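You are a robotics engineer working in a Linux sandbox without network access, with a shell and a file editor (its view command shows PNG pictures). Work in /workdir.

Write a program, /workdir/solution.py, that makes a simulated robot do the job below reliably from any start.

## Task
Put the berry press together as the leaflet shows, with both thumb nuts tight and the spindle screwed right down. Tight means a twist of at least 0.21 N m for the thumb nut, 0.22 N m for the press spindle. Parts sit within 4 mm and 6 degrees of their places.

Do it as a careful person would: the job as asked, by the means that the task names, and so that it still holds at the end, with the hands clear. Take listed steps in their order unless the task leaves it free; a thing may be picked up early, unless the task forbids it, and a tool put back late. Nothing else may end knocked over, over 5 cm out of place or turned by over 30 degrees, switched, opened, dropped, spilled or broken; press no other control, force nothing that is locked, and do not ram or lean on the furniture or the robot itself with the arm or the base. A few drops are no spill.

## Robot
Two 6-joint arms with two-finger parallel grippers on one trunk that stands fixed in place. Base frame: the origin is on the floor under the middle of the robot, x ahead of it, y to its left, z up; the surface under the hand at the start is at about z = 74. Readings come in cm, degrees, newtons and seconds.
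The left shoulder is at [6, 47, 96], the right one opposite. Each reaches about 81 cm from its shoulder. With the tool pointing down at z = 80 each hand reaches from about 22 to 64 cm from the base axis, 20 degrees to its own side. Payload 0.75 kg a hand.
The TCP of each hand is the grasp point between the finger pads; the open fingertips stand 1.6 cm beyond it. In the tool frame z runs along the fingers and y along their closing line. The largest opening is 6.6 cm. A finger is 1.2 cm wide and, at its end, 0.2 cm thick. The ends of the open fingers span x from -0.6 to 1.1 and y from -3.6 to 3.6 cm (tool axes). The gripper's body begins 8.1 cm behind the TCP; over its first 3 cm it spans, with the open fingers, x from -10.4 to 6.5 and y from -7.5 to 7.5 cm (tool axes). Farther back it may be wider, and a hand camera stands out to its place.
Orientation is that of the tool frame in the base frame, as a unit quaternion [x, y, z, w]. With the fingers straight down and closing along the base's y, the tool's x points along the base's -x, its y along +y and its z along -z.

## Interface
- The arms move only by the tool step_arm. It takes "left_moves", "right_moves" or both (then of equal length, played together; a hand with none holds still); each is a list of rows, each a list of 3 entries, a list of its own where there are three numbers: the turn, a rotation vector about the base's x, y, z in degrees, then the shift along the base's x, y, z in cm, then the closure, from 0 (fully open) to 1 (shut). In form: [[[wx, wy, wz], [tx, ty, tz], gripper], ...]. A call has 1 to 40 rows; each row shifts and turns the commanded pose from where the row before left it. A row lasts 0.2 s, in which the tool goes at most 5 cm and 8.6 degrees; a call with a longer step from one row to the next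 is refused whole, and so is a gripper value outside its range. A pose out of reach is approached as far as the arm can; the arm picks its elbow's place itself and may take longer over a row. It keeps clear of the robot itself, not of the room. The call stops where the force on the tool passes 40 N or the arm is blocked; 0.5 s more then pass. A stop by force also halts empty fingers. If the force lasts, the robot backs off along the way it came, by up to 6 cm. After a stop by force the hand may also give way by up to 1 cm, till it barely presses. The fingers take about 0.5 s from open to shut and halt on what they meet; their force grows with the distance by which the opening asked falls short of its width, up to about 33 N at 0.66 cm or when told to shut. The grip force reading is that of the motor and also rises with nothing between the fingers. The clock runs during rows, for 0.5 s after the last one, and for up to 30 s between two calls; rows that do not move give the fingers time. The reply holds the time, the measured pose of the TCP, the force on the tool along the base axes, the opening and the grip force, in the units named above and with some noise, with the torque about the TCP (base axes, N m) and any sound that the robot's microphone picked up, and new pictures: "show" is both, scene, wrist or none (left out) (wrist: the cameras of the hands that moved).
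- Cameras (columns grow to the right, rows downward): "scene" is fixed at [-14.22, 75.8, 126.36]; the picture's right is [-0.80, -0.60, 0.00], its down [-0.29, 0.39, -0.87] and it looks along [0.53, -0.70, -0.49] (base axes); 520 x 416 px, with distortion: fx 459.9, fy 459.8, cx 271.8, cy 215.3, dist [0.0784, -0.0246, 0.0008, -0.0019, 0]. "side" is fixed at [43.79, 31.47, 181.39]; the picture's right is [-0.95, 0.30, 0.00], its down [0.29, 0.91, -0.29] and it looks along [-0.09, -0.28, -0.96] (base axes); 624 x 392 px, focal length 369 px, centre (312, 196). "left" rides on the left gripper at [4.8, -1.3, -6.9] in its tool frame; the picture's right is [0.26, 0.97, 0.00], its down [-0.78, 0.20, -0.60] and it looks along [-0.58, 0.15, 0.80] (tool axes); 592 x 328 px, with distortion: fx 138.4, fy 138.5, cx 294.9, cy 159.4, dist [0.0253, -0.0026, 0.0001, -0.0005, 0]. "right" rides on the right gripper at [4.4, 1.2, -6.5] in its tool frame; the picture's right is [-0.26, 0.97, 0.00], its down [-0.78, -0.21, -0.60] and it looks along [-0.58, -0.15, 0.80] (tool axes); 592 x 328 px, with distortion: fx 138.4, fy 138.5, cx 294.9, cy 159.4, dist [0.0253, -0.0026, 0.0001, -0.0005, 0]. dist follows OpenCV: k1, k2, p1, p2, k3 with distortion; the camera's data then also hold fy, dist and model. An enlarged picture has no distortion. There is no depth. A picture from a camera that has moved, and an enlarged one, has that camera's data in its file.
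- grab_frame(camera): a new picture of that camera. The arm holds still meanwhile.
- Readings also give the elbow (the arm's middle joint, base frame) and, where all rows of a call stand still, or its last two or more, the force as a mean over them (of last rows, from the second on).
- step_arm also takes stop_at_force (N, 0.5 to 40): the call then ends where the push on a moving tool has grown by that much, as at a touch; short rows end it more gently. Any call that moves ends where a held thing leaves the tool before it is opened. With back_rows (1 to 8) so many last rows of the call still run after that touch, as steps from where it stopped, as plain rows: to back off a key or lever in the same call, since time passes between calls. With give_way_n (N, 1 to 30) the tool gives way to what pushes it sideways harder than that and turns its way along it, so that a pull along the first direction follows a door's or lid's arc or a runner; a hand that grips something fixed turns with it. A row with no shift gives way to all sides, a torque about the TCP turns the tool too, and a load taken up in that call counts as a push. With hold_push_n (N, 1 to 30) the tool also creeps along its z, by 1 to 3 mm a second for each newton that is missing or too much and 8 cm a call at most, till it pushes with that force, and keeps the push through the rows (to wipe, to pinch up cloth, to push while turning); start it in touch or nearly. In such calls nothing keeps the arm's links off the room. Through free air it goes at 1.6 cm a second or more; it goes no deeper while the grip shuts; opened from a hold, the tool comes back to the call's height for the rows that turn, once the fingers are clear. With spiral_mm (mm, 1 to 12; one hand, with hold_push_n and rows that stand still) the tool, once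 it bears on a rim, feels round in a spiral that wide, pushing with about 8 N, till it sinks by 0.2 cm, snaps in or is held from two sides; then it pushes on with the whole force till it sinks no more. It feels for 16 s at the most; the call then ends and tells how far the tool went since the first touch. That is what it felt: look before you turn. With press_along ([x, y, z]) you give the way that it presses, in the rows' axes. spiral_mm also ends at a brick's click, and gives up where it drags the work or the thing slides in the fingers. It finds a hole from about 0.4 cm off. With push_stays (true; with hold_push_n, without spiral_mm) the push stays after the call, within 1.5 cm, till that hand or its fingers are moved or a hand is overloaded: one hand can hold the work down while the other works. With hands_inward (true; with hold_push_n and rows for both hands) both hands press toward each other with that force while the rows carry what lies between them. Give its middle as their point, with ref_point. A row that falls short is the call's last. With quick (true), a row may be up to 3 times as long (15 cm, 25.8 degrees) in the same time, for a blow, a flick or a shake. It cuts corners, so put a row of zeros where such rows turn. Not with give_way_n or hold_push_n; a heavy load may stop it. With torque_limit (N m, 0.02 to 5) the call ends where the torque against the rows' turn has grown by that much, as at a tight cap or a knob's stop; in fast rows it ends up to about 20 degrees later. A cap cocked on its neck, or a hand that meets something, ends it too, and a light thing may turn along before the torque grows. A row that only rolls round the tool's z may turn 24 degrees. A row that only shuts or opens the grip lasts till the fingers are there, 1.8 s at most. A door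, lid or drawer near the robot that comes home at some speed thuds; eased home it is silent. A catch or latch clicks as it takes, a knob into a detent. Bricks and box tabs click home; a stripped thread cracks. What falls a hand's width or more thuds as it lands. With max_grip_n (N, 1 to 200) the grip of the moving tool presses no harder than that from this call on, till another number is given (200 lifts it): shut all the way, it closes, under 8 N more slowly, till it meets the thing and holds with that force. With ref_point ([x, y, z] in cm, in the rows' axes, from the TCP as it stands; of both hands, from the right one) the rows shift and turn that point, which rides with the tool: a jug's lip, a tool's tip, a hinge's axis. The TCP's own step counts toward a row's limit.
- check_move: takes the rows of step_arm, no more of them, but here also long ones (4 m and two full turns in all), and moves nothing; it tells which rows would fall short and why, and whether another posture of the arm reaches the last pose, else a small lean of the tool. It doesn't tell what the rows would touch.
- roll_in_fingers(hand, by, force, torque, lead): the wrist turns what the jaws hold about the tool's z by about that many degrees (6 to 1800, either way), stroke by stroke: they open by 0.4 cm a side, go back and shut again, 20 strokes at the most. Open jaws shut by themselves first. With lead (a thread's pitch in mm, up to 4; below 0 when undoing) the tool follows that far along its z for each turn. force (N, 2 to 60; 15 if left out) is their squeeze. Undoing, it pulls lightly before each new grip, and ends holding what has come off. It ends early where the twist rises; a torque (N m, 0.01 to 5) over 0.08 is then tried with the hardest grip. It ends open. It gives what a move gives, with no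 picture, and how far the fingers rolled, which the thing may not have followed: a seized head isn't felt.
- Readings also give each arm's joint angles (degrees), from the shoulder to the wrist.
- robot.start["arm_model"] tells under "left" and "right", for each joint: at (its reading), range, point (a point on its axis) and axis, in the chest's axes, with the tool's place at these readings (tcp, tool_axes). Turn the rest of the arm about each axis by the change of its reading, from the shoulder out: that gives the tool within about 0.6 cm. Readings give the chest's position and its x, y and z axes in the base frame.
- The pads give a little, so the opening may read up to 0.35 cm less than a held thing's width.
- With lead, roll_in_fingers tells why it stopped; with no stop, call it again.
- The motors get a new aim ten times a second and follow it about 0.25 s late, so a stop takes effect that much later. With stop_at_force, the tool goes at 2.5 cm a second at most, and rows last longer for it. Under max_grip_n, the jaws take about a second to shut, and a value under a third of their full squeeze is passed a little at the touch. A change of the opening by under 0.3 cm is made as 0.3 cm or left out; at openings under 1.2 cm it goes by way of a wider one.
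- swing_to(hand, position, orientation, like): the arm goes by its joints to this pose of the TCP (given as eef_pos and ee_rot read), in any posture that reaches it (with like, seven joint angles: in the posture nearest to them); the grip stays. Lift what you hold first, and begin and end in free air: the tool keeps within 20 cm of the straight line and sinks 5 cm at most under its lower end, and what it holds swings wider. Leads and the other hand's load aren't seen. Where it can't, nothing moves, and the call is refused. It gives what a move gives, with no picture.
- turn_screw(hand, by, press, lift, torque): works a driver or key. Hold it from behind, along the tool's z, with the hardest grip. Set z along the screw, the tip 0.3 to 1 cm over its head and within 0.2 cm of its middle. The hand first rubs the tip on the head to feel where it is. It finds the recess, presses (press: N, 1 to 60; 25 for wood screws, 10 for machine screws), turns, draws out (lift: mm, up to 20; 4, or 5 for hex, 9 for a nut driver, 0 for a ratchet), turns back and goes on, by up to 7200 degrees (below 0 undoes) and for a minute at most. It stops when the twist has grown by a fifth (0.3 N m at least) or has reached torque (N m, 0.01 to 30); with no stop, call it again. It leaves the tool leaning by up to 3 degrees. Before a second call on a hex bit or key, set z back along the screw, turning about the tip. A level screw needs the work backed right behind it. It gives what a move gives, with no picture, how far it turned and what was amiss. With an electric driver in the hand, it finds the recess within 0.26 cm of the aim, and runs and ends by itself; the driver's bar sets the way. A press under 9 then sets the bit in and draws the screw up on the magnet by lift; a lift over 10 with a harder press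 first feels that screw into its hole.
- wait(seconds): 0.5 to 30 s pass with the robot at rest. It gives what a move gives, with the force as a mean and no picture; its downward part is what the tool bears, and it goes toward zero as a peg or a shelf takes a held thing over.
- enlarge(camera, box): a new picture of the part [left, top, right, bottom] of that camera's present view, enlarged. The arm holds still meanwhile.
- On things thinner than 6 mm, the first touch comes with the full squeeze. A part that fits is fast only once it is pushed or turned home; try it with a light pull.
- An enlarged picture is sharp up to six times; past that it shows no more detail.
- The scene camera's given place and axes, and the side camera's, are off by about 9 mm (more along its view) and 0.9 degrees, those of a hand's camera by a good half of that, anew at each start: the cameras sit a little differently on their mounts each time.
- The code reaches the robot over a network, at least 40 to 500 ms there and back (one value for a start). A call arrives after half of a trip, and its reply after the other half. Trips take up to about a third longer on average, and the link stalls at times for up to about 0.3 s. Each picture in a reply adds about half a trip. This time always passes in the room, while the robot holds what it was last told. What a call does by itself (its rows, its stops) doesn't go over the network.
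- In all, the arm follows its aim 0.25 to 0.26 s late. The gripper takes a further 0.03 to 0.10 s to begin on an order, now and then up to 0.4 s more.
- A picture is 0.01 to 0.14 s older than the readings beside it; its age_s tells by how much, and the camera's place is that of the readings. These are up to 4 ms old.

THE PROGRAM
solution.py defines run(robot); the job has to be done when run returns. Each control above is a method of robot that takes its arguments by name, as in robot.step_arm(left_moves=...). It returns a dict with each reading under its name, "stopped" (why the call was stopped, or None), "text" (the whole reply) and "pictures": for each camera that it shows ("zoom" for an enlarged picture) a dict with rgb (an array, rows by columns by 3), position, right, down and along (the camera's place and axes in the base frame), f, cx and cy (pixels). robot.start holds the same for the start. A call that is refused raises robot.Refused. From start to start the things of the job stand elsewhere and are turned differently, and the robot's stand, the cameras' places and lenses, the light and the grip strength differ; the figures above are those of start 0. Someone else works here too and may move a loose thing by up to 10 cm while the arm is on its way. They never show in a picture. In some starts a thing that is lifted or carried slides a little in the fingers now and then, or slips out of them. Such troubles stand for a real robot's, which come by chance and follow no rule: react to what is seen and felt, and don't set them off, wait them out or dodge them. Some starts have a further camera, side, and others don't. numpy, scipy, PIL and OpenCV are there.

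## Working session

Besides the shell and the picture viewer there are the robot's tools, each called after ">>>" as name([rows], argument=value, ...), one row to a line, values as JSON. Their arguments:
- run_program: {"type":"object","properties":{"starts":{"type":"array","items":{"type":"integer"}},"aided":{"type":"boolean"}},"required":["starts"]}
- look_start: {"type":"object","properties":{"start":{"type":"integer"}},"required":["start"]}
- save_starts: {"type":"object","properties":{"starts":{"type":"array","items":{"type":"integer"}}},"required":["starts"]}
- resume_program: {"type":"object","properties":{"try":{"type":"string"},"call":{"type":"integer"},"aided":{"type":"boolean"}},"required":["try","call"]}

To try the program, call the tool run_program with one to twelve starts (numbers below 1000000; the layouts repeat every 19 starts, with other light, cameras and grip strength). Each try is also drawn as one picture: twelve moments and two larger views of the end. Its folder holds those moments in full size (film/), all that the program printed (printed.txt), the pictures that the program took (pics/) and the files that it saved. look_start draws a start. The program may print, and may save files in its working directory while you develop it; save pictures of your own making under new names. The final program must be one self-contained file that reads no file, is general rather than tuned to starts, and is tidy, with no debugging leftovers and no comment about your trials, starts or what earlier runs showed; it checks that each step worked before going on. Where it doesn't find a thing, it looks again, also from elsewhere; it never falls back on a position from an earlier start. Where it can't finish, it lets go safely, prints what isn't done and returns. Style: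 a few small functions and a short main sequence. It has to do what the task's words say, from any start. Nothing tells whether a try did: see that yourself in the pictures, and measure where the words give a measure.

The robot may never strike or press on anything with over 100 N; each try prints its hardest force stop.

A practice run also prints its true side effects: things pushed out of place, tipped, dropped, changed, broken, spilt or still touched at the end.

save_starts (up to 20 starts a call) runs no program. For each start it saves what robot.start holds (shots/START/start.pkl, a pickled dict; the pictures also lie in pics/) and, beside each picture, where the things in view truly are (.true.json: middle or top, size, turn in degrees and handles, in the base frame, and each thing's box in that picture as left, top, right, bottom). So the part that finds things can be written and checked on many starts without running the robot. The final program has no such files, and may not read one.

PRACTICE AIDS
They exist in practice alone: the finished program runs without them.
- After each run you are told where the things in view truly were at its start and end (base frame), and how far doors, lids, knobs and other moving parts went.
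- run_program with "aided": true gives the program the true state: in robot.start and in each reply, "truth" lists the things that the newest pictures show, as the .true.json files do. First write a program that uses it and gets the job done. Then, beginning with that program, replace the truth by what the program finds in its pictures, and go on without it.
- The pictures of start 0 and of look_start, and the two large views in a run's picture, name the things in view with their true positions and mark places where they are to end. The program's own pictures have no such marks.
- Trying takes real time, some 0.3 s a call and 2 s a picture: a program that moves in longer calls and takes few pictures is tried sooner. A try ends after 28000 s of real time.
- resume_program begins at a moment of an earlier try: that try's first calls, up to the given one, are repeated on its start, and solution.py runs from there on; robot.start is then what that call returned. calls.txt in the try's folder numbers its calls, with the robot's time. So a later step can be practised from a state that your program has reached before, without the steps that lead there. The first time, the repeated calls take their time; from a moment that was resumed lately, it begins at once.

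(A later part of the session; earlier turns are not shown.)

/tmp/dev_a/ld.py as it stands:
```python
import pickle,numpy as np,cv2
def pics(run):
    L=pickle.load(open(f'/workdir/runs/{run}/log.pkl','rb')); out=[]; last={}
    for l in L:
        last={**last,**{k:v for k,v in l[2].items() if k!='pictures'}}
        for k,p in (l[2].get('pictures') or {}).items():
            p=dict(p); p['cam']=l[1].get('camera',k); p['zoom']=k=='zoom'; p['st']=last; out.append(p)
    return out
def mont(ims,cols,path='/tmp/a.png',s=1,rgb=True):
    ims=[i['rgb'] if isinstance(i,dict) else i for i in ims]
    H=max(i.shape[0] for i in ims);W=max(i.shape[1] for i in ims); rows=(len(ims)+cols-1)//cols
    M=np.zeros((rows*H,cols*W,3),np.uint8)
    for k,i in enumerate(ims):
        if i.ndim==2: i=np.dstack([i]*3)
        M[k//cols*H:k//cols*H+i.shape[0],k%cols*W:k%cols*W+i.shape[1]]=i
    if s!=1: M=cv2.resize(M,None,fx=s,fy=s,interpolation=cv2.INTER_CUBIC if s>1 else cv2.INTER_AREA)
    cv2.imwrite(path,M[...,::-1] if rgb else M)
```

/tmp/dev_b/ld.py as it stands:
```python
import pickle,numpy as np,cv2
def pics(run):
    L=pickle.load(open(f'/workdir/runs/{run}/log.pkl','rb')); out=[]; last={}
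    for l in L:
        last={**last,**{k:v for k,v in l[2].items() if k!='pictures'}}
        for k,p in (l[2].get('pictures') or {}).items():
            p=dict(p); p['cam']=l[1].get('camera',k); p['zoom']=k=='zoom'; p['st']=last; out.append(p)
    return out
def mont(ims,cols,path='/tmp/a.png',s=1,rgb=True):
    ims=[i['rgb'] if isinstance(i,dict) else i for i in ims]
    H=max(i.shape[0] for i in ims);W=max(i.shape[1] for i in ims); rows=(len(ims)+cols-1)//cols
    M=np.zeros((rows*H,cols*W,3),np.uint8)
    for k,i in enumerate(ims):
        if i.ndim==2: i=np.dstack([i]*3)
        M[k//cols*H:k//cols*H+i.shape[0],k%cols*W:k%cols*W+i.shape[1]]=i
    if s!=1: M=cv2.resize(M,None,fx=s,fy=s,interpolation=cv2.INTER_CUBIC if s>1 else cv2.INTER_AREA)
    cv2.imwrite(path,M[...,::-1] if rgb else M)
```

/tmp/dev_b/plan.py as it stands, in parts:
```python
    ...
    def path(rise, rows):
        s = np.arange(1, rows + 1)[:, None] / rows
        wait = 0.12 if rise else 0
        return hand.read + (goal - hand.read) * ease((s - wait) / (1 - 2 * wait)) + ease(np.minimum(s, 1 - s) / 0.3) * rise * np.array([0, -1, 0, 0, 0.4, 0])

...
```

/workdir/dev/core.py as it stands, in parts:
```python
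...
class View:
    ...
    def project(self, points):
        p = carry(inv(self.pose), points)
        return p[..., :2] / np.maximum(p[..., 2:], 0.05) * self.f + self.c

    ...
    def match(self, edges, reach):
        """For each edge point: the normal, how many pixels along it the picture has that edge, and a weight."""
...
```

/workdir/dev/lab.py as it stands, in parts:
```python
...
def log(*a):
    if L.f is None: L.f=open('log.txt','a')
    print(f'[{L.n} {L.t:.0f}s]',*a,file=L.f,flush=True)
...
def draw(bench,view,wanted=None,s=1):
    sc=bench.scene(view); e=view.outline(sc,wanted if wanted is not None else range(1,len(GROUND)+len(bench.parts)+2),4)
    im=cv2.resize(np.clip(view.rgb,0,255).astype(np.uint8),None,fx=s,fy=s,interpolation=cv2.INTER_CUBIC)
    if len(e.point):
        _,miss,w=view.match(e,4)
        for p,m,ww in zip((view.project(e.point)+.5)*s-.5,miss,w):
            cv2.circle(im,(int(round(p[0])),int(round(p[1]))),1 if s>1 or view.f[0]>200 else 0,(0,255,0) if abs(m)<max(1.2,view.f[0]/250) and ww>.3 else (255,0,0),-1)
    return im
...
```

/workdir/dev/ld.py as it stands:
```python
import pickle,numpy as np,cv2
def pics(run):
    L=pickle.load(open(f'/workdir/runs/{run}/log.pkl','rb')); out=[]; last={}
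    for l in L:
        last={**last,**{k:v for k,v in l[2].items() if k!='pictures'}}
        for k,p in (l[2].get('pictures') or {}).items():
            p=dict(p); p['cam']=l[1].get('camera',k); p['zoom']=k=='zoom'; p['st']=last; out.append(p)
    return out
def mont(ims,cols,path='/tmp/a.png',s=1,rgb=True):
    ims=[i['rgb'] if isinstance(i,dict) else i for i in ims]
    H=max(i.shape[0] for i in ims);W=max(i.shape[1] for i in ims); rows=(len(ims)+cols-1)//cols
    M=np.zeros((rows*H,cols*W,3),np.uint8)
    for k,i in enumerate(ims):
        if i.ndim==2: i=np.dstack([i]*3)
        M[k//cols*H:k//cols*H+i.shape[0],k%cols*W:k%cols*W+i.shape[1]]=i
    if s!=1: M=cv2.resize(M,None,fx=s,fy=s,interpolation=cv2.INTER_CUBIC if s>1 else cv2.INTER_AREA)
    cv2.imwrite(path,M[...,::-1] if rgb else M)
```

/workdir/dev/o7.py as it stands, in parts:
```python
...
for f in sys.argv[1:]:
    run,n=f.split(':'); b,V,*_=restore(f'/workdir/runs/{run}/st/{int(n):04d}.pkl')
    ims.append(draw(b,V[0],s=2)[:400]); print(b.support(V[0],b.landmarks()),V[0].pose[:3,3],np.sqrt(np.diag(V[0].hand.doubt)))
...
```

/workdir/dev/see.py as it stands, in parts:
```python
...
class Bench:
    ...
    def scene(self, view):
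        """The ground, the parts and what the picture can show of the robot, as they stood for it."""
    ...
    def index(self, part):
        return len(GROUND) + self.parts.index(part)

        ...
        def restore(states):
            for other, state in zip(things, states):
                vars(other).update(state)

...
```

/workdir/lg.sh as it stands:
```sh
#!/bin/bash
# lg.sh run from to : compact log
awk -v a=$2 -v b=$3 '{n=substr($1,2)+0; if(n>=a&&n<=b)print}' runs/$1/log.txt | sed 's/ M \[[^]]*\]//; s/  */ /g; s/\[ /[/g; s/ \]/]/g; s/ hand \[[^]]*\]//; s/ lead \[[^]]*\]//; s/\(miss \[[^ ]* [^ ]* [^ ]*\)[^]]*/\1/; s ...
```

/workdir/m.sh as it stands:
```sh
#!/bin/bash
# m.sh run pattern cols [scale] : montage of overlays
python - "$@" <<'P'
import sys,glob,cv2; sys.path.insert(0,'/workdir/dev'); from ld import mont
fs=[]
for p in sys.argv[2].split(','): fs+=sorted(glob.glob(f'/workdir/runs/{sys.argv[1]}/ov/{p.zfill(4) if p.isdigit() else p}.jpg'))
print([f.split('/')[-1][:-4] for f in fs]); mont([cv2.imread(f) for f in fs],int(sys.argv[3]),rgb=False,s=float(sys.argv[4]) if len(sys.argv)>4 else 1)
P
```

>>> resume_program(try="030_start1", call=588, aided=true)

```text
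start 1: the program ran to its end; ended at 2097 s after 662 calls; force stops 0; side effects: none; picture: runs/032_start1/film.png
truly, at the start (base frame, cm): oak stave middle [37.5, 19.0, 79.3], turned -90.0 degrees; oak stave middle [37.5, 24.5, 79.3], turned -90.0 degrees; oak stave middle [37.5, 30.0, 79.3], turned -90.0 degrees; oak stave middle [37.5, 35.5, 79.3], turned -90.0 degrees; oak stave middle [44.5, 19.0, 79.3], turned -90.0 degrees; oak stave middle [44.5, 24.5, 79.3], turned -90.0 degrees; oak stave middle [44.5, 30.0, 79.3], turned -90.0 degrees; oak stave middle [44.5, 35.5, 79.3], turned -90.0 degrees; basket hoop middle [40.5, -18.5, 76.0], turned -90.0 degrees; press ram middle [37.2, -30.8, 79.9], turned 46.0 degrees; press beam middle [30.2, 4.3, 76.2], turned -93.0 degrees; hollow post middle [52.5, 22.0, 80.7], turned -90.0 degrees; hollow post middle [52.5, 30.0, 80.7], turned -90.0 degrees; thumb nut middle [25.0, -12.4, 75.3], turned 88.0 degrees; thumb nut middle [24.6, -30.8, 75.0], turned -88.0 degrees; press spindle middle [46.2, -29.6, 76.3], turned 161.0 degrees
truly, at the end (base frame, cm): oak stave middle [33.8, 5.2, 81.3], turned 178.0 degrees; oak stave middle [42.7, 4.9, 81.3], turned 178.0 degrees; oak stave middle [35.0, 2.0, 81.3], turned -137.0 degrees; oak stave middle [35.3, 8.3, 81.3], turned 133.0 degrees; oak stave middle [38.5, 9.5, 81.3], turned 88.0 degrees; oak stave middle [41.6, 8.1, 81.3], turned -137.0 degrees; oak stave middle [38.2, 0.5, 81.3], turned -92.0 degrees; oak stave middle [41.4, 1.7, 81.3], turned -47.0 degrees; basket hoop middle [38.3, 4.9, 84.4], turned 88.0 degrees; press ram middle [38.3, 5.0, 81.9], turned 14.0 degrees; press beam middle [38.3, 5.0, 89.2], turned -92.0 degrees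; hollow post middle [37.9, -3.5, 82.7], turned -144.0 degrees; hollow post middle [38.6, 13.6, 82.7], turned -144.0 degrees; thumb nut middle [38.6, 13.6, 91.0], turned -41.0 degrees; thumb nut middle [38.0, -3.6, 91.0], turned -150.0 degrees; press spindle middle [58.5, 2.2, 75.2], turned -140.0 degrees
Trying again: the fingers missed the nut
Trying again: the spindle is not where it was
Trying again: no grasp is found for the spindle
Trying again: no grasp is found for the spindle
Trying again: no grasp is found for the spindle
Trying again: no grasp is found for the spindle
Trying again: no grasp is found for the spindle
Trying again: no grasp is found for the spindle
Trying again: no grasp is found for the spindle
left: spindle
```

```bash
cd /workdir; grep -E "PLAN|DONE|FAILED|MISHAP|STROKE|TURNED|STOPPED|SOUND|FORGET|identify" runs/032_start1/log.txt | sed 's/  */ /g; s/the commanded pose.*//' | cut -c1-170
```

```text
[588 0s] PLAN beam [-13.89 23.84 0.99] left 3.2 tilt 0>0 to [-6.83 3.24 13.03] [-53. 51. 49. 2. 81. 41.]
[640 932s] DONE fill beam mishaps 0 cpu 15
[640 932s] PLAN nut [-20.42 -32.74 -0.1 ] right 2.84 tilt 8>30 to [-6.64 -5.33 15.83] [44. 48. 55. 24. 75. 92.]
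[671 978s] DONE fill nut mishaps 0 cpu 25
[671 978s] STROKE nut [-6.65 -5.39 15.84] 180 right tilt 8
[683 1009s] TURNED None
[683 1009s] STROKE nut [-7. -5.42 15.74] 180 right tilt 8
[696 1038s] TURNED None
[696 1038s] STROKE nut [-7. -5.37 15.62] 270 right tilt 0
[708 1071s] TURNED None
[708 1071s] STROKE nut [-6.83 -5.29 15.55] 270 right tilt 0
[720 1104s] TURNED None
[720 1104s] STROKE nut [-6.87 -5.31 15.5 ] 270 right tilt 0
[737 1147s] TURNED None
[737 1147s] STROKE nut [-6.49 -5.04 15.49] 270 right tilt 0
[767 1195s] MISHAP the fingers missed the nut
[768 1197s] STOPPED stopped in row 5 (right hand): the held thing left the tool; 
[769 1199s] STROKE nut [-6.7 -5.43 15.41] 270 right tilt 0
[782 1234s] TURNED None
[782 1234s] STROKE nut [-6.77 -5.21 15.29] 270 right tilt 0
[795 1267s] TURNED None
[795 1267s] STROKE nut [-6.79 -5.33 15.18] 270 right tilt 0
[808 1301s] TURNED None
[808 1301s] STROKE nut [-6.85 -5.32 15.13] 270 right tilt 0
[821 1337s] TURNED None
[821 1337s] STROKE nut [-7.35 -4.56 15. ] 270 right tilt 0
[830 1356s] STOPPED stopped in row 3 (right hand): the torque grew by the amount asked; 
[833 1360s] TURNED 1.1656600444630918
[833 1360s] STROKE nut [-6.85 -5.81 15.03] 270 right tilt 0
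[841 1370s] STOPPED stopped in row 3 (right hand): the torque grew by the amount asked; 
[844 1375s] TURNED 0.6988048052812097
[844 1375s] DONE tighten nut mishaps 1 cpu 51
[844 1375s] PLAN nut [-20.04 -14.25 0.17] right 2.84 tilt 1>52 to [-6.44 11.35 15.83] [ 56. 59. 45. 38. 40. -62.]
[920 1461s] DONE fill nut mishaps 0 cpu 64
[920 1461s] STROKE nut [-6.4 11.34 15.82] 270 left tilt 0
[934 1498s] TURNED None
[934 1498s] STROKE nut [-6.65 11.25 15.72] 270 left tilt 0
[946 1530s] TURNED None
[946 1530s] STROKE nut [-6.63 11.23 15.63] 270 left tilt 0
[958 1562s] TURNED None
[958 1562s] STROKE nut [-6.64 11.23 15.56] 270 left tilt 0
[970 1594s] TURNED None
[970 1594s] STROKE nut [-6.66 11.24 15.52] 270 left tilt 0
[982 1627s] TURNED None
[982 1627s] STROKE nut [-6.65 11.27 15.38] 270 left tilt 0
[995 1660s] TURNED None
[995 1660s] STROKE nut [-6.63 11.27 15.29] 270 left tilt 0
[1007 1692s] TURNED None
[1007 1692s] STROKE nut [-6.65 11.31 15.2 ] 270 left tilt 0
[1020 1725s] TURNED None
[1020 1725s] STROKE nut [-6.66 11.3 15.13] 270 left tilt 0
[1029 1744s] STOPPED stopped in row 6 (left hand): the torque grew by the amount asked; 
[1032 1748s] TURNED 24.455633756102387
[1032 1748s] STROKE nut [-6.48 11.41 15.05] 270 left tilt 0
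[1040 1758s] STOPPED stopped in row 6 (left hand): the torque grew by the amount asked; 
[1043 1763s] TURNED 17.53130322659264
[1043 1763s] DONE tighten nut mishaps 0 cpu 78
[1043 1763s] PLAN spindle [ 1.11 -31.6 1.16] right 1.8 tilt 4>8 to [-14. -26. 1.1] [46. 42. 95. 4. 47. 65.]
[1072 1800s] PLAN spindle [-12.12 -22.74 0.97] right 1.8 tilt 2>7 to [-14. -26. 1.1] [45. 44. 90. -1. 53. 38.]
[1101 1834s] PLAN spindle [-13.85 -22.36 1.02] right 1.8 tilt 2>8 to [-10. -12. 1.1] [61. 43. 92. -7. 39. -3.]
[1129 1876s] PLAN spindle [-12.93 -10.16 1.18] left 2.2 tilt 23>67 to [-6.78 2.88 13.83] [-32. 62. 48. -61. 97. -61.]
[1135 1893s] FORGET spindle [-12.94 -10.22 1.2 ] true-est [ 0.04 0.32 -0.1 ] tilt 90 yaw -120.0
[1135 1893s] MISHAP the spindle is not where it was
[1142 1906s] identify spindle q0.46 [-12.94 -10. 1.1 ] lean 89 true-est [ 0.04 0.1 -0. ] tilt 90 yaw -120.0
[1142 1906s] PLAN spindle [-12.94 -10. 1.1 ] left 2.2 tilt 15>75 to [-6.77 2.89 13.83] [-74. 61. 56. 74. 94. 67.]
[1175 1968s] SOUND heard: thud
[1178 1968s] FORGET spindle [-6.78 3.11 17.36] true-est [ 18.08 3.19 -16.36] tilt 102 yaw -30.0
[1184 1975s] identify spindle q0.48 [11.44 6.18 1.08] lean 102 true-est [-0.14 0.12 -0.08] tilt 102 yaw -30.0
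[1184 1975s] PLAN spindle [11.44 6.18 1.08] left 1.8 tilt 20>30 to [-0. 12. 1.1] [-24. 57. 70. -37. 48. 96.]
[1212 2020s] PLAN spindle [ 3.78 12.12 1.12] left 2.2 tilt 10>83 to [-6.73 2.94 13.83] [ -75. 63. 56. 80. 97. -115.]
[1240 2068s] SOUND heard: thud
[1243 2068s] FORGET spindle [-6.75 2.96 17.32] true-est [ 20.25 -2.76 -17.32] tilt 78 yaw -140.0
[1249 2074s] identify spindle q0.58 [13.59 0.12 0.03] lean 78 true-est [-0.09 0.08 -0.03] tilt 78 yaw -140.0
[1249 2074s] PLAN spindle NONE
[1249 2074s] MISHAP no grasp is found for the spindle
[1249 2074s] PLAN spindle NONE
[1249 2074s] MISHAP no grasp is found for the spindle
[1249 2074s] PLAN spindle NONE
[1249 2074s] MISHAP no grasp is found for the spindle
[1249 2074s] PLAN spindle NONE
[1249 2074s] MISHAP no grasp is found for the spindle
[1249 2074s] PLAN spindle NONE
[1249 2074s] MISHAP no grasp is found for the spindle
[1249 2074s] PLAN spindle NONE
[1249 2074s] MISHAP no grasp is found for the spindle
[1249 2074s] PLAN spindle NONE
[1249 2074s] MISHAP no grasp is found for the spindle
[1249 2074s] FAILED fill spindle mishaps 8 cpu 172
```

View /workdir/runs/032_start1/film.png

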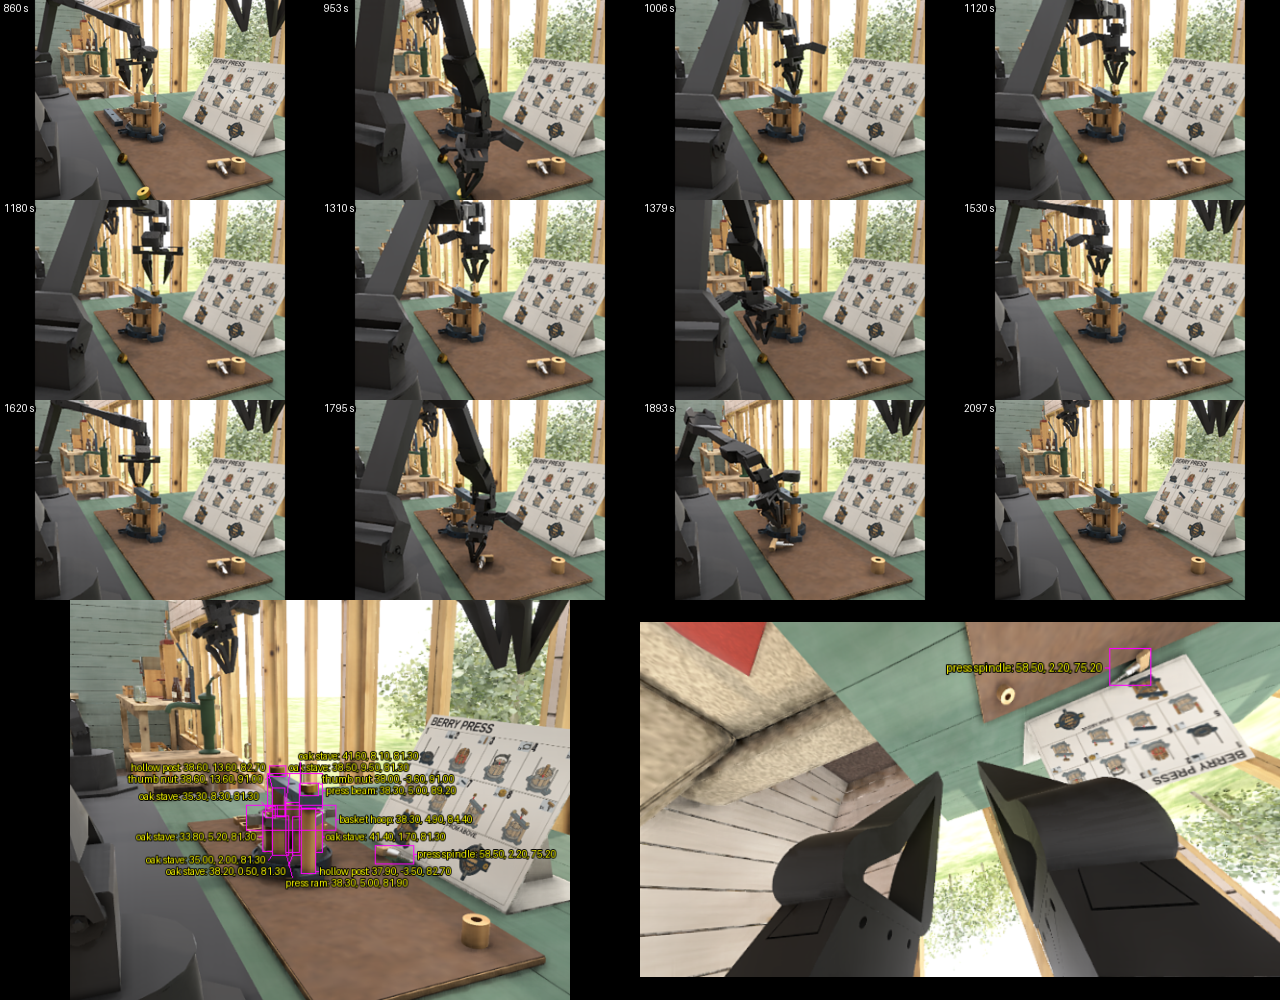

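```bash
cd /workdir; ls -l --time-style=full-iso runs/032_start1/*.pkl runs/032_start1/printed.txt | awk '{print $7,$9}'; ./lg.sh 032_start1 1142 1178 | cut -c1-190;  grep open runs/032_start1/log.txt | tail -8
```

```text
02:23:20.187696928 runs/032_start1/ck1043.pkl
02:33:20.065426732 runs/032_start1/ck1249.pkl
01:55:57.657148020 runs/032_start1/ck640.pkl
01:57:18.606487986 runs/032_start1/ck671.pkl
02:10:06.622516057 runs/032_start1/ck844.pkl
02:13:07.624896080 runs/032_start1/ck920.pkl
02:33:20.065426732 runs/032_start1/printed.txt
[1142] identify spindle q.46 [-12.94 -10. 1.1] lean 89 true-est [.04 .1 -.] tilt 90 yaw -120.0
[1142] PLAN spindle [-12.94 -10. 1.1] left 2.2 tilt 15>75 to [-6.77 2.89 13.83] [-74. 61. 56. 74. 94. 67.]
[1143] f 15 miss [-.25 .4 .31] F [7.5 .3 2.9]
[1144] f 23 miss [.03 .69 -.33] F [2.2 -6.3 2.8]
[1147] look l b.64 q.55 spindle [-.01 -.09 .03 .16 -.23 -.69] at [-12.92 -10.05 1.12] lean 89.5 true-est [.02 .15 -.02] tilt 90 yaw -120.0 base [-6.76 2.89 -2.48]
[1148] f 5 miss [.04 .09 -.05] F [-5.4 13.4 2.4]
[1151] look l b.60 q.55 spindle [-.01 -.02 .01 .08 -.03 -.1] at [-12.93 -10.07 1.13] lean 89.5 true-est [.03 .17 -.03] tilt 90 yaw -120.0 base [-6.76 2.9 -2.48]
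[1152] send [-13.01 -10.41 5.47] F [-6. 16.7 1.6] 2.99
[1152] f 1 miss [.07 -.15 .13] F [-6. 16.7 1.6]
[1153] f 5 miss [-.17 -.05 .3] F [.8 -3. 3.4]
[1155] f 3 miss [.02 -.16 .21] F [2. -5.1 -7.1] foot [-9.88 -11.98 3.32]
[1156] f 31 miss [.17 -.45 .2] F [.1 -1.6 2.2] foot [-6.77 2.51 19.2]
[1159] look l b.56 q.62 spindle [.16 .04 -.01 .03 -1.32 -2.88] at [-6.55 2.51 22.69] lean 1.0 true-est [.05 -.01 -.09] tilt 3 yaw 116.0 base [-6.75 2.9 -2.45]
[1160] f 3 miss [.02 .03 -.29] F [.7 .6 1.4] foot [-6.74 2.94 15.85]
[1163] look l b.55 q.48 spindle [-.25 -.1 -.09 -2.32 2.92 -1.53] at [-6.82 2.96 19.26] lean 3.4 true-est [.02 .04 -.06] tilt 2 yaw 118.0 base [-6.75 2.89 -2.44]
[1164] send [-8.03 2.17 19.09] F [-3.3 14. .7] 2.07
[1164] f 1 miss [-.2 -.02 -.03] F [-3.3 14. .7] foot [-6.97 2.86 15.45]
[1165] send [-8.04 2.13 19.14] F [-3.3 13.5 1.3] 2.07
[1165] f 1 miss [-.21 -.07 .02] F [-3.3 13.5 1.3] foot [-6.98 2.82 15.5]
[1166] send [-7.94 2.14 19.06] F [-3.8 13. 1.4] 2.07
[1166] f 1 miss [-.11 -.06 -.06] F [-3.8 13. 1.4] foot [-6.89 2.84 15.42]
[1167] send [-7.93 2.2 19.11] F [3.5 -16.3 -5.8] 2.07
[1167] f 1 miss [-.1 . -.01] F [3.5 -16.3 -5.8] foot [-6.88 2.91 15.47]
[1168] f 3 miss [-.07 -.02 .19] F [-.1 -2.3 2.] foot [-6.83 2.86 14.82]
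[1169] f 2 miss [.01 .01 .05] F [-1.5 2.7 1.7] foot [-6.76 2.9 14.07]
[1170] f 2 miss [-.05 -. .04] F [-1.6 5.1 2.] foot [-6.82 2.9 13.51]
[1173] look l b.54 q.41 spindle [.16 .14 -.04 .39 -1. -.78] at [-6.73 3.01 16.97] lean 1.3 true-est [-.07 -.01 -.07] tilt 2 yaw 120.0 base [-6.75 2.89 -2.43]
[1175] SOUND heard: thud
[1175] f 7 miss [.04 -.13 .04] F [.6 -1.6 -5.8]
[1178] pin spindle q.15 [. . . . . .]
[1178] look l b.53 q.11 spindle [-.05 .13 .03 -1.39 .7 -2.91] at [-6.78 3.11 17.36] lean 1.5 true-est [18.08 3.19 -16.36] tilt 102 yaw -30.0 base [-6.75 2.88 -2.45]
[1178] FORGET spindle [-6.78 3.11 17.36] true-est [18.08 3.19 -16.36] tilt 102 yaw -30.0
[1154 1934s]   open 0.00 -> 2.07 F33.1 [ 0.05  0.08 -0.    0.2  -0.05  0.17]
[1174 1965s]   open 3.00 -> 2.99 F0.1 [ 0.05 -0.08 -0.04 -0.02 -0.19 -0.18]
[1185 1982s]   open 2.60 -> 2.58 F0.1 [ 0.1  -0.05 -0.26 -0.26  0.03  0.33]
[1192 1994s]   open 0.00 -> 1.73 F33.0 [ 0.18 -0.1  -0.   -0.39 -0.6   0.07]
[1208 2018s]   open 2.60 -> 2.62 F0.2 [ 0.02 -0.1  -0.01  0.21 -0.1  -0.17]
[1214 2032s]   open 3.00 -> 3.03 F0.0 [-0.04 -0.02 -0.33 -0.12 -0.23  0.05]
[1221 2040s]   open 0.00 -> 2.07 F32.7 [-0.17 -0.11 -0.01  0.36  0.01  0.21]
[1239 2065s]   open 3.00 -> 2.99 F0.1 [-0.03  0.05  0.01  0.16  0.11 -0.04]
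```

```bash
cd /workdir; ls runs/032_start1/ov | awk '$1>"1140"' | tr '\n' ' '; ./m.sh 032_start1 '115*,116*,117*' 1 0.9
```

```text
1142i.jpg 1147.jpg 1151.jpg 1159.jpg 1163.jpg 1173.jpg 1178.jpg 1180.jpg 1184i.jpg 1189.jpg 1197.jpg 1201.jpg 1207.jpg 1212.jpg 1217.jpg 1226.jpg 1230.jpg 1238.jpg 1243.jpg 1245.jpg 1249i.jpg ['1151', '1159', '1163', '1173', '1178']
```

View /tmp/a.png

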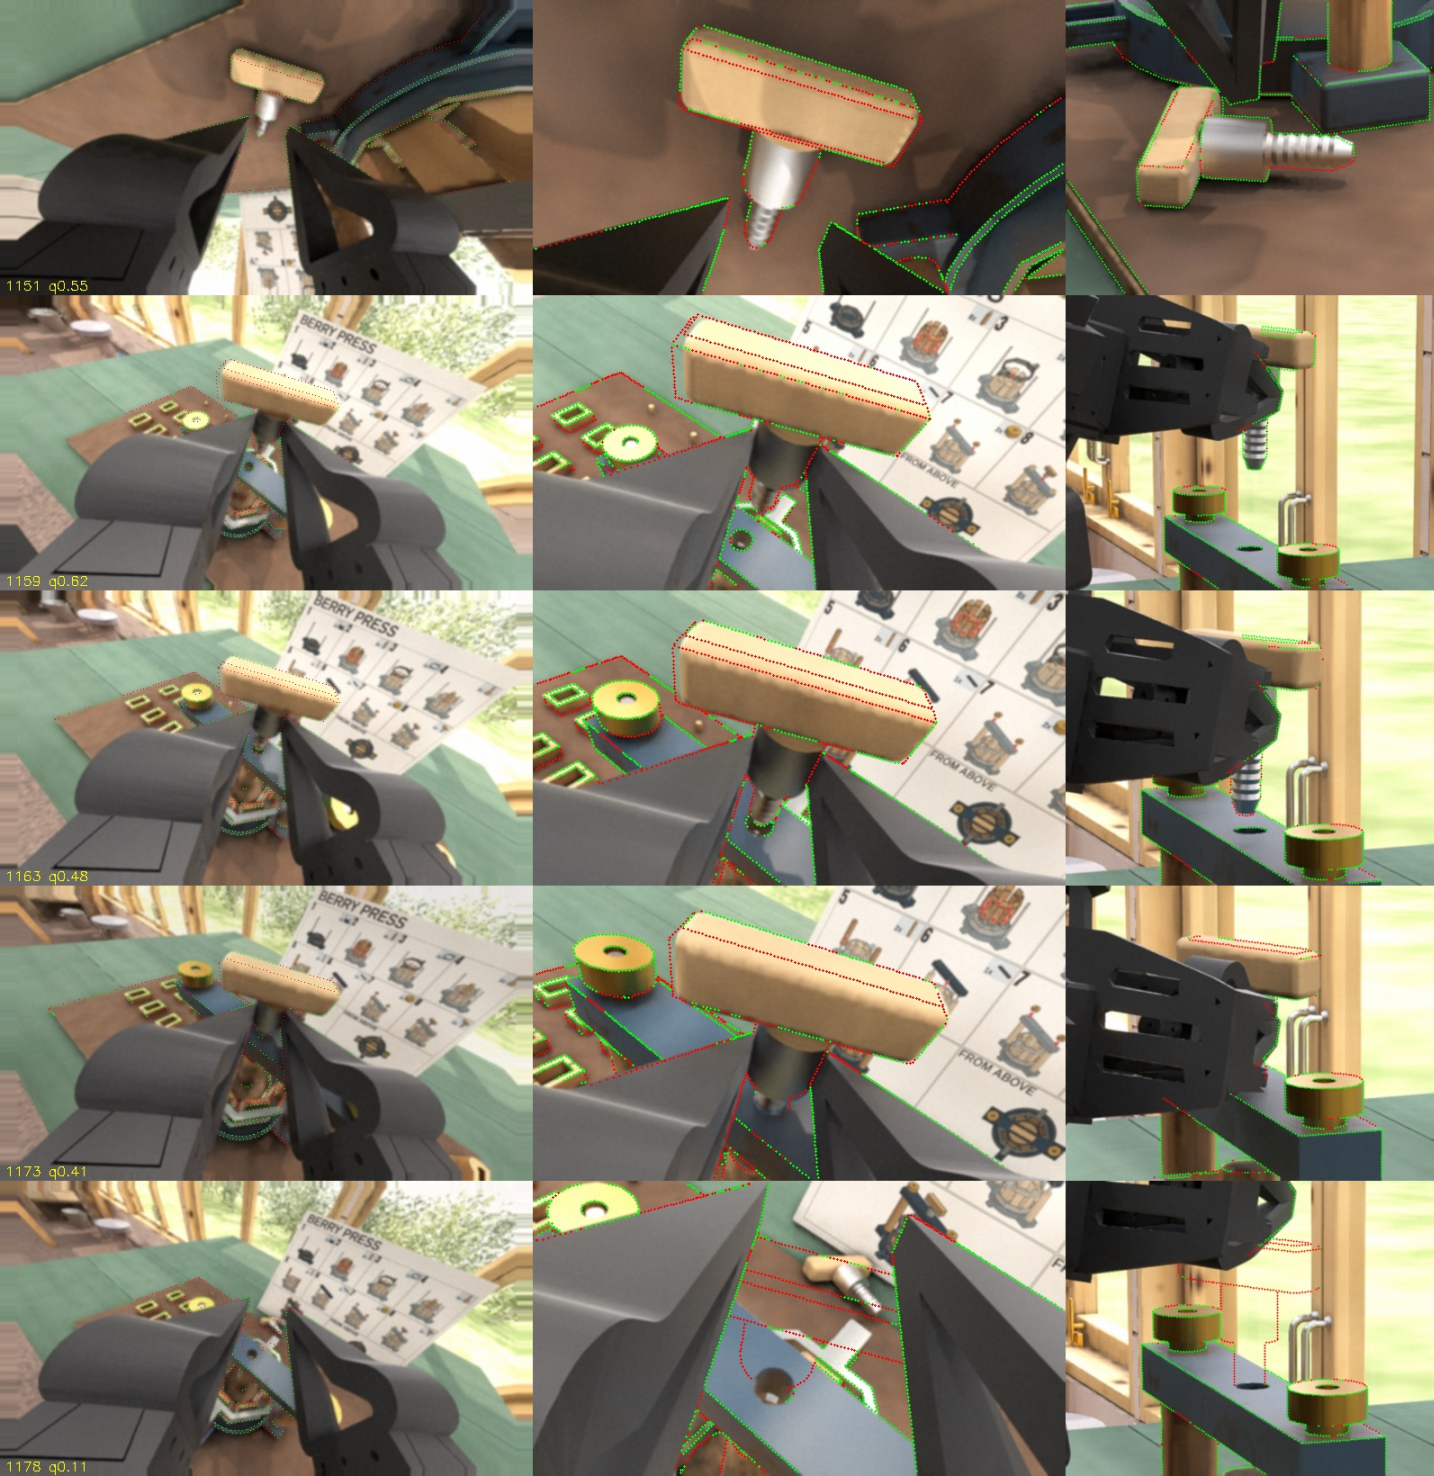

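```bash
cd /workdir; python - <<'P'
import glob,os,re
T={int(m[1]):int(m[2]) for m in (re.match(r'\[(\d+) (\d+)s',l) for l in open('runs/032_start1/log.txt')) if m}
fs=sorted(glob.glob('runs/032_start1/ov/????.jpg')); last=None; out=[]
for f in fs:
    n=int(f[-8:-4]); t=os.path.getmtime(f)
    if last: out.append(f'{n}:{t-last[1]:.0f}/{T[n]-T[last[0]]}')
    last=n,t
print(' '.join(out))
P
./lg.sh 032_start1 708 770 | grep -v send | cut -c1-170
```

```text
601:19/13 605:7/4 615:19/13 621:10/6 635:56/22 640:12/6 646:15/13 654:20/14 659:9/5 666:24/8 671:13/6 675:11/10 687:55/28 700:58/30 712:68/33 725:62/30 742:91/39 750:10/8 757:10/8 773:45/44 787:80/35 800:82/34 813:78/34 826:79/36 837:24/15 848:24/17 858:21/17 864:8/5 871:19/8 877:13/6 886:23/10 891:12/5 899:24/8 905:13/6 915:31/12 920:10/5 926:14/14 939:62/33 951:63/32 963:60/32 975:60/32 987:69/32 1000:73/34 1012:77/32 1025:77/33 1036:35/15 1049:37/24 1057:17/11 1061:7/4 1067:18/6 1072:11/5 1076:10/6 1085:16/12 1090:8/5 1096:17/6 1101:13/5 1105:10/7 1113:20/12 1118:14/8 1124:21/8 1129:18/7 1135:20/17 1138:11/13 1147:25/16 1151:8/5 1159:23/16 1163:10/5 1173:25/13 1178:21/7 1180:7/7 1189:22/12 1197:24/13 1201:12/5 1207:27/8 1212:22/7 1217:16/12 1226:24/16 1230:8/4 1238:28/10 1243:23/6 1245:7/6
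[708] f 4 miss [.11 .17 .17] F [-3.6 -5. -.3]
[708] TURNED None
[708] STROKE nut [-6.83 -5.29 15.55] 270 right tilt 0
[709] f 37 miss [.02 -.29 .08] F [3.9 5.7 -1.1]
[712] look r b.69 q.84 nut [.2 -.11 .06 .57 -1.44 -.02] at [-6.63 -5.4 16.41] lean .3 true-est [.03 .1 -.11] tilt 0 yaw -54.0 base [-6.77 3.23 1.21]
[713] f 2 miss [-.39 -.3 -.29] F [5.9 9. -.4]
[714] f 1 miss [.1 .16 .17] F [-7.5 -10.4 -2.3]
[715] f 4 miss [.05 .09 .08] F [12. 17.7 1.]
[718] f 54 miss [-.16 .14 .01] F [6.4 10.1 -3.6] foot [-6.87 -5.31 15.5]
[720] f 4 miss [.15 .03 -.73] F [3.5 5.4 -1.1]
[720] TURNED None
[720] STROKE nut [-6.87 -5.31 15.5] 270 right tilt 0
[722] f 39 miss [.27 -.65 .18] F [-2.7 -4. .8]
[725] look r b.65 q.77 nut [.22 -.05 . .6 -1.49 .04] at [-6.65 -5.36 16.31] lean .4 true-est [.05 .06 -.11] tilt 0 yaw 32.0 base [-6.77 3.21 1.24]
[727] f 43 miss [.06 -.03 .87] F [10.2 14.8 2.2]
[728] f 1 miss [-.2 -.06 -.25] F [11.3 16.4 1.6]
[729] f 4 miss [.04 -.05 1.28] F [1.6 3.6 18.7]
[730] f 2 miss [.17 .12 1.19] F [-4. -5.9 .8]
[731] f 2 miss [.2 .14 .87] F [-.2 -.5 2.7]
[732] f 2 miss [.05 .17 .64] F [.6 .8 3.3]
[735] f 54 miss [.32 -.19 .09] F [10.2 12.4 -.] foot [-6.49 -5.04 15.49]
[737] f 4 miss [.18 -.01 2.16] F [1.3 1.9 -1.6]
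[737] TURNED None
[737] STROKE nut [-6.49 -5.04 15.49] 270 right tilt 0
[739] f 39 miss [.68 -.65 2.3] F [-2.3 -3. .9]
[742] look r b.66 q.83 nut [-.21 -.37 -.08 .93 -3.89 -.46] at [-6.7 -5.41 16.21] lean .4 true-est [.1 .01 -.11] tilt 0 yaw 113.0 base [-6.77 3.18 .76]
[744] f 24 miss [1.3 -.18 3.51] F [9.6 12.8 1.3]
[745] f 14 miss [1.29 -.19 3.52] F [9.1 11.3 .6]
[746] f 14 miss [1.33 -.29 3.47] F [6.7 9.4 .6]
[747] f 14 miss [1.33 -.82 4.85] F [-4.6 -5.5 .1]
[750] look r b.66 q.83 nut [. -. -. .01 -.04 -.06] at [-6.69 -5.41 16.21] lean .3 true-est [.09 .01 -.11] tilt 0 yaw 113.0 base [-6.77 3.17 .7]
[751] f 21 miss [.71 -2. 5.31] F [-4.6 -5.8 -4.7]
[752] f 14 miss [.81 -1.97 5.55] F [-5.2 -6.1 -4.3]
[753] f 14 miss [.9 -2.05 5.6] F [-2. -1.2 -2.8]
[754] f 14 miss [.97 -2.84 7.59] F [-.8 .4 1.9]
[757] look r b.74 q.83 nut [-. -.01 . -.08 .02 .05] at [-6.7 -5.42 16.21] lean .4 true-est [.1 .02 -.11] tilt 0 yaw 113.0 base [-6.77 3.17 .75]
[758] f 25 miss [.66 -2.48 5.19] F [8.3 10.3 2.2]
[759] f 14 miss [.61 -2.51 5.26] F [-.4 -.5 -3.2]
[760] f 14 miss [.61 -2.52 5.28] F [1.5 3.6 -1.3]
[761] f 14 miss [.9 -4.02 8.37] F [1.4 1.8 1.2]
[763] f 42 miss [.4 -1.75 3.62] F [-9.9 -13.2 -3.7]
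[764] f 14 miss [.31 -1.82 3.27] F [8.6 11.4 1.8]
[765] f 14 miss [.32 -1.81 3.29] F [-.9 -1.1 -2.4]
[766] f 14 miss [.02 -1.42 2.61] F [-1.4 -2.5 1.8]
[767] MISHAP the fingers missed the nut
[768] STOPPED stopped in row 5 (right hand): the held thing left the tool; the commanded pose is now the measured one
[769] f 4 miss [.04 -.12 -.3] F [-10.5 -14.3 -4.3]
[769] STROKE nut [-6.7 -5.43 15.41] 270 right tilt 0
[770] f 38 miss [-.04 -.06 .16] F [7.6 11.4 .5]
```

```bash
cd /workdir; awk '{n=substr($1,2)+0; if(n>=708&&n<=746)print}' runs/032_start1/log.txt | grep -v send | sed 's/  */ /g' | cut -c1-200; cat dev/o13.py; cd dev; python o13.py 032_start1 700 712 725 742 750 757 773
```

```text
[708 1071s] follow 4 miss [ 0.11 0.17 0.17 -0.06 1.29 0.73] F [-3.6 -5. -0.3] M [ 0.04 -0.11 0.02] lead [0.48 0.16]
[708 1071s] TURNED None
[708 1071s] STROKE nut [-6.83 -5.29 15.55] 270 right tilt 0
[709 1079s] follow 37 miss [ 0.02 -0.29 0.08 -1.86 -0.1 -0.03] F [ 3.9 5.7 -1.1] M [ 0.2 -0.07 0.05] lead [-0.9 -0.35]
[712 1079s] look r b0.69 q0.84 hand [ 0.06 -0.04 0.17 0.39 -0.07 -0.19] nut [ 0.2 -0.11 0.06 0.57 -1.44 -0.02] at [-6.63 -5.4 16.41] lean 0.3 true-est [ 0.03 0.1 -0.11] tilt 0 yaw -54.0 base [-6.77 3.
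[713 1083s] follow 2 miss [-0.39 -0.3 -0.29 -0.76 0.48 0.07] F [ 5.9 9. -0.4] M [-0.15 0.03 0.01] lead [-1. -0.16]
[714 1085s] follow 1 miss [ 0.1 0.16 0.17 0.39 -0.25 0.1 ] F [ -7.5 -10.4 -2.3] M [-0.12 -0.06 -0.04] lead [ 0.53 -0.12]
[715 1086s] follow 4 miss [ 0.05 0.09 0.08 0.3 -0.19 -0.09] F [12. 17.7 1. ] M [-0.14 0.14 0.02] lead [-1.29 0.17]
[716 1088s] open 0.00 -> 2.75 F32.9 [-0.04 -0.13 0.04 -0.23 0.23 -0.09]
[718 1101s] follow 54 miss [-0.16 0.14 0.01 -0.35 1.86 0.99] F [ 6.4 10.1 -3.6] M [-0.24 -0.13 0.02] lead [-1.68 -0.46] foot [-6.87 -5.31 15.5 ]
[719 1102s] open 3.64 -> 3.64 F0.1 [-0.07 0.02 0.82 -0.05 1.16 0.37]
[720 1104s] follow 4 miss [ 0.15 0.03 -0.73 -1.22 2.02 0.69] F [ 3.5 5.4 -1.1] M [-0.22 0.06 -0.02] lead [-0.82 -0.37]
[720 1104s] TURNED None
[720 1104s] STROKE nut [-6.87 -5.31 15.5 ] 270 right tilt 0
[722 1109s] follow 39 miss [ 0.27 -0.65 0.18 -10.42 -3.18 -171.42] F [-2.7 -4. 0.8] M [ 0.25 -0.06 0.04] lead [0.64 0.32]
[725 1109s] look r b0.65 q0.77 hand [ 0.62 0.83 0.43 -0.23 -0.07 0.41] nut [ 0.22 -0.05 0. 0.6 -1.49 0.04] at [-6.65 -5.36 16.31] lean 0.4 true-est [ 0.05 0.06 -0.11] tilt 0 yaw 32.0 base [-6.77 3.21 
[727 1122s] follow 43 miss [ 0.06 -0.03 0.87 -2.49 2.32 -1.38] F [10.2 14.8 2.2] M [-0.14 0.21 -0.01] lead [-1.02 -0.02]
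[728 1123s] follow 1 miss [-0.2 -0.06 -0.25 -0.21 0.17 0.23] F [11.3 16.4 1.6] M [-0.15 0.21 -0.03] lead [-1.25 0.17]
[729 1125s] follow 4 miss [ 0.04 -0.05 1.28 0.85 -0.57 0.5 ] F [ 1.6 3.6 18.7] M [ 0.18 0.21 -0.01] lead [4.12 2.46]
[730 1126s] follow 2 miss [ 0.17 0.12 1.19 1.05 -0.88 0.02] F [-4. -5.9 0.8] M [-0.03 0.14 -0.02] lead [0.73 0.06]
[731 1128s] follow 2 miss [ 0.2 0.14 0.87 1.04 -0.88 -0.15] F [-0.2 -0.5 2.7] M [-0.18 0.13 0. ] lead [0.68 0.35]
[732 1129s] follow 2 miss [ 0.05 0.17 0.64 0.91 -0.75 -0.2 ] F [0.6 0.8 3.3] M [-0.17 0.11 -0.04] lead [0.7 0.44]
[733 1130s] open 0.00 -> 2.58 F32.8 [-0.29 0.32 0.06 0.11 0.12 0.61]
[735 1143s] follow 54 miss [ 0.32 -0.19 0.09 -0.68 3.24 0.44] F [10.2 12.4 -0. ] M [-0.28 0.02 0.04] lead [-1.12 0.01] foot [-6.49 -5.04 15.49]
[736 1144s] open 3.64 -> 3.6 F0.1 [0.04 0.27 1.13 0.67 1.87 0.26]
[737 1147s] follow 4 miss [ 0.18 -0.01 2.16 1.78 0.94 0.81] F [ 1.3 1.9 -1.6] M [ 0.1 -0.26 -0.06] lead [-0.63 -0.31]
[737 1147s] TURNED None
[737 1147s] STROKE nut [-6.49 -5.04 15.49] 270 right tilt 0
[739 1148s] follow 39 miss [ 0.68 -0.65 2.3 11.14 1.91 90.87] F [-2.3 -3. 0.9] M [ 0.1 -0.2 0. ] lead [0.59 0.29]
[742 1148s] look r b0.66 q0.83 hand [ 0.12 0.08 0.19 0.25 -0.02 0.11] nut [-0.21 -0.37 -0.08 0.93 -3.89 -0.46] at [-6.7 -5.41 16.21] lean 0.4 true-est [ 0.1 0.01 -0.11] tilt 0 yaw 113.0 base [-6.77 3.
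[744 1153s] follow 24 miss [ 1.3 -0.18 3.51 5.22 5.28 55.17] F [ 9.6 12.8 1.3] M [ 0.16 -0.2 -0.03] lead [-1.21 -0.42]
[745 1154s] follow 14 miss [ 1.29 -0.19 3.52 5.22 5.28 55.16] F [ 9.1 11.3 0.6] M [ 0.14 -0.16 0. ] lead [-1.25 -0.45]
[746 1155s] follow 14 miss [ 1.33 -0.29 3.47 5.22 5.51 55. ] F [6.7 9.4 0.6] M [0.04 0.03 0.03] lead [-0.96 -0.34]
import sys; from lab import *
for n in sys.argv[2:]:
    b,v,*_=restore(f'/workdir/runs/{sys.argv[1]}/st/{int(n):04d}.pkl'); print(n,[ (h.read.round(),(h.aim-h.read).round(1)) for h in b.hands][1], b.hands[1].errors[:6])
700 (array([  56.,   62.,   16.,   -8.,  107., -142.]), array([ 0.1, -1.8,  0.5, -0.1, -0.5,  0.2])) [-2.86  0.18 -1.62  7.32 -0.56  2.59]
712 (array([  56.,   63.,   13.,   -7.,  109., -127.]), array([ 0.1, -1.3,  0.8, -0.1, -0.5,  0.2])) [-2.92  0.18 -1.62  7.37 -0.58  2.79]
725 (array([ 54.,  70.,   0.,  -4., 116.,  43.]), array([-0. ,  0.7,  0.5,  0.1,  0.1, -1.7])) [-2.74 -0.04 -0.89  7.26 -0.55  2.58]
742 (array([ 52.,  68.,   0.,   0., 117., 140.]), array([   1.2,   -3.5,    8.6,   -2.2,   -5.1, -123.6])) [-2.72 -0.16 -0.97  7.34 -0.59  2.53]
750 (array([ 52.,  67.,   0.,  -0., 118., 148.]), array([  0.5,  -1.3,   4.9,  -0.8,  -3.1, -30.7])) [-3.1  -0.38 -0.94  7.54 -0.37  2.74]
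757 (array([ 51.,  64.,   0.,  -1., 121., 131.]), array([  0.3,  -0.8,   3.3,  -0.4,  -2.1, -12.4])) [-3.28 -0.57 -0.94  7.77 -0.21  2.89]
773 (array([  56.,   58.,   23.,   -9.,  102., -129.]), array([ 0.2, -1.3,  0.2, -0.2, -0.2,  0.1])) [-2.99 -0.68 -0.57  7.16 -0.7   2.18]
```

```bash
cd /workdir/dev; cat > o14.py <<'P'
import sys; from lab import *
from ld import mont
ims=[]
for a in sys.argv[1:]:
    run,n,k=a.split(':'); b,v,i=restore(f'/workdir/runs/{run}/st/{int(n):04d}.pkl'); v=v[int(k)]; p=b.parts[i]
    b.scene(v); px=v.project(p.corners); lo=np.clip(px.min(0)-10,0,None).astype(int); hi=(px.max(0)+10).astype(int)
    s=3; raw=cv2.resize(np.uint8(v.rgb),None,fx=s,fy=s,interpolation=cv2.INTER_CUBIC); ov=draw(b,v,[b.index(p)],s)
    for im in raw,ov:
        c=im[lo[1]*s:hi[1]*s,lo[0]*s:hi[0]*s]; f=480/max(c.shape[:2]); c=cv2.resize(c,None,fx=f,fy=f,interpolation=cv2.INTER_AREA); o=np.zeros((480,480,3),np.uint8); o[:c.shape[0],:c.shape[1]]=c; ims.append(o)
mont(ims,4)
P
python o14.py 032_start1:1151:2 032_start1:1151:1 032_start1:1049:1 032_start1:1049:2 032_start1:1061:1 032_start1:1061:2; cat bundle.py | head -50
```

```text
from ld import *; from vis import *
np.set_printoptions(precision=2,suppress=True,linewidth=200)
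WT=0.5
def bundle(G,free,mk,groups,reaches,objs=None,camsig=(1,1,1,4,4,4),verbose=True):
    """groups: list of (views, scenefn(models)->scene, wanted); camera delta shared in group. objs: dict name->pose (free poses), scene entries may be (model,name)"""
    c0=[g[0][0].pose.copy() if not hasattr(g[0][0],'prior') else g[0][0].prior for g in groups]; objs=objs or {}; on=list(objs); o0={k:v.copy() for k,v in objs.items()}
    res=lambda sc:[(m,objs[T] if isinstance(T,str) else T) for m,T in sc]
    for reach in reaches:
        M=mk(G); D=[mk({**G,k:G[k]+0.01}) for k in free]
        n=len(free)+6*len(groups)+6*len(on); H=np.zeros((n,n)); b=np.zeros(n); st=[]
        for gi,(views,fn,wanted) in enumerate(groups):
            sc0=fn(M); sc=res(sc0); scs=[fn(d) for d in D]
            for v in views:
                th,ed,fr,pt,al,sp=outline(v,sc,wanted,4)
                if len(pt)<5: continue
                r=max(2,int(round(reach*v.f[0]/np.median(np.linalg.norm(pt-v.pose[:3,3],axis=1)))))
                tg,ac,w=match(v,pt,al,sp,r); miss=((tg-v.project(pt))*ac).sum(1)
                w0=w; w=w/(1+(miss/max(0.7,r/3))**2)**2
                J=np.zeros((len(pt),n)); R=rows_of(v,pt,ac,v.pose[:3,3]); o=len(free)+6*gi; J[:,o:o+6]=-R
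                for t in wanted:
                    i=th==t; m,T=sc[t]; f=fr[i][:,None]; e=ed[i]
                    if isinstance(sc0[t][1],str):
                        o=len(free)+6*len(groups)+6*on.index(sc0[t][1]); J[i,o:o+6]=rows_of(v,pt[i],ac[i],T[:3,3])
                    for k,s2 in enumerate(scs):
                        m2=s2[t][0]; d=((m2.a[e]-m.a[e])*(1-f)+(m2.b[e]-m.b[e])*f)@T[:3,:3].T/0.01
                        J[i,k]=(R[i,:3]*d).sum(1)
                w=w*WT; H+=J.T@(w[:,None]*J); b+=J.T@(w*miss); st.append(np.mean(w0*(abs(miss)<1)))
        pr=np.r_[np.full(len(free),1/0.5**2),np.tile(1/np.square(camsig),len(groups)),np.tile([400,400,400,4,4,4],len(on))]
        off=np.zeros(n)
        for gi,g in enumerate(groups):
            if hasattr(g[0][0],'prior'): off[len(free)+6*gi:][:6]=gap(c0[gi],g[0][0].pose)
        for k,nm in enumerate(on): o=len(free)+6*len(groups)+6*k; off[o:o+6]=gap(o0[nm],objs[nm])
        C=np.linalg.inv(H+np.diag(pr)); d=C@(b-pr*off)
        for k,nm in enumerate(free): G[nm]+=d[k]
        for gi,(views,_,_) in enumerate(groups):
            for v in views: v.pose=nudge(v.pose,d[len(free)+6*gi:][:6])
        for k,nm in enumerate(on): objs[nm]=nudge(objs[nm],d[len(free)+6*len(groups)+6*k:][:6])
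        if verbose: print(reach,np.mean(st).round(3),end='; ')
    print('\n'+' '.join(f'{k}={G[k]:.2f}'+('?' if C[i,i]>0.02**2 else '') for i,k in enumerate(free)))
def coarse(v,sc,wanted,deg,slack,roll=0):
    e=outline(v,sc,wanted,7); st=np.degrees(slack/v.f[0])
    M=moves_about(v.pose,grid([0],[0],[-1,0,1] if roll else [0],span(deg,st),span(deg,st),span(roll,3)))
    s=rate(v,e,M,slack); v.pose=inv(M[s.argmax()])@v.pose; return s.max()
RUNS=(('004_start1',shift(44.5,2,75.2)),('004_start8',shift(39.5,2,75.2)),('004_start14',shift(54.5,2,75.2)))
```

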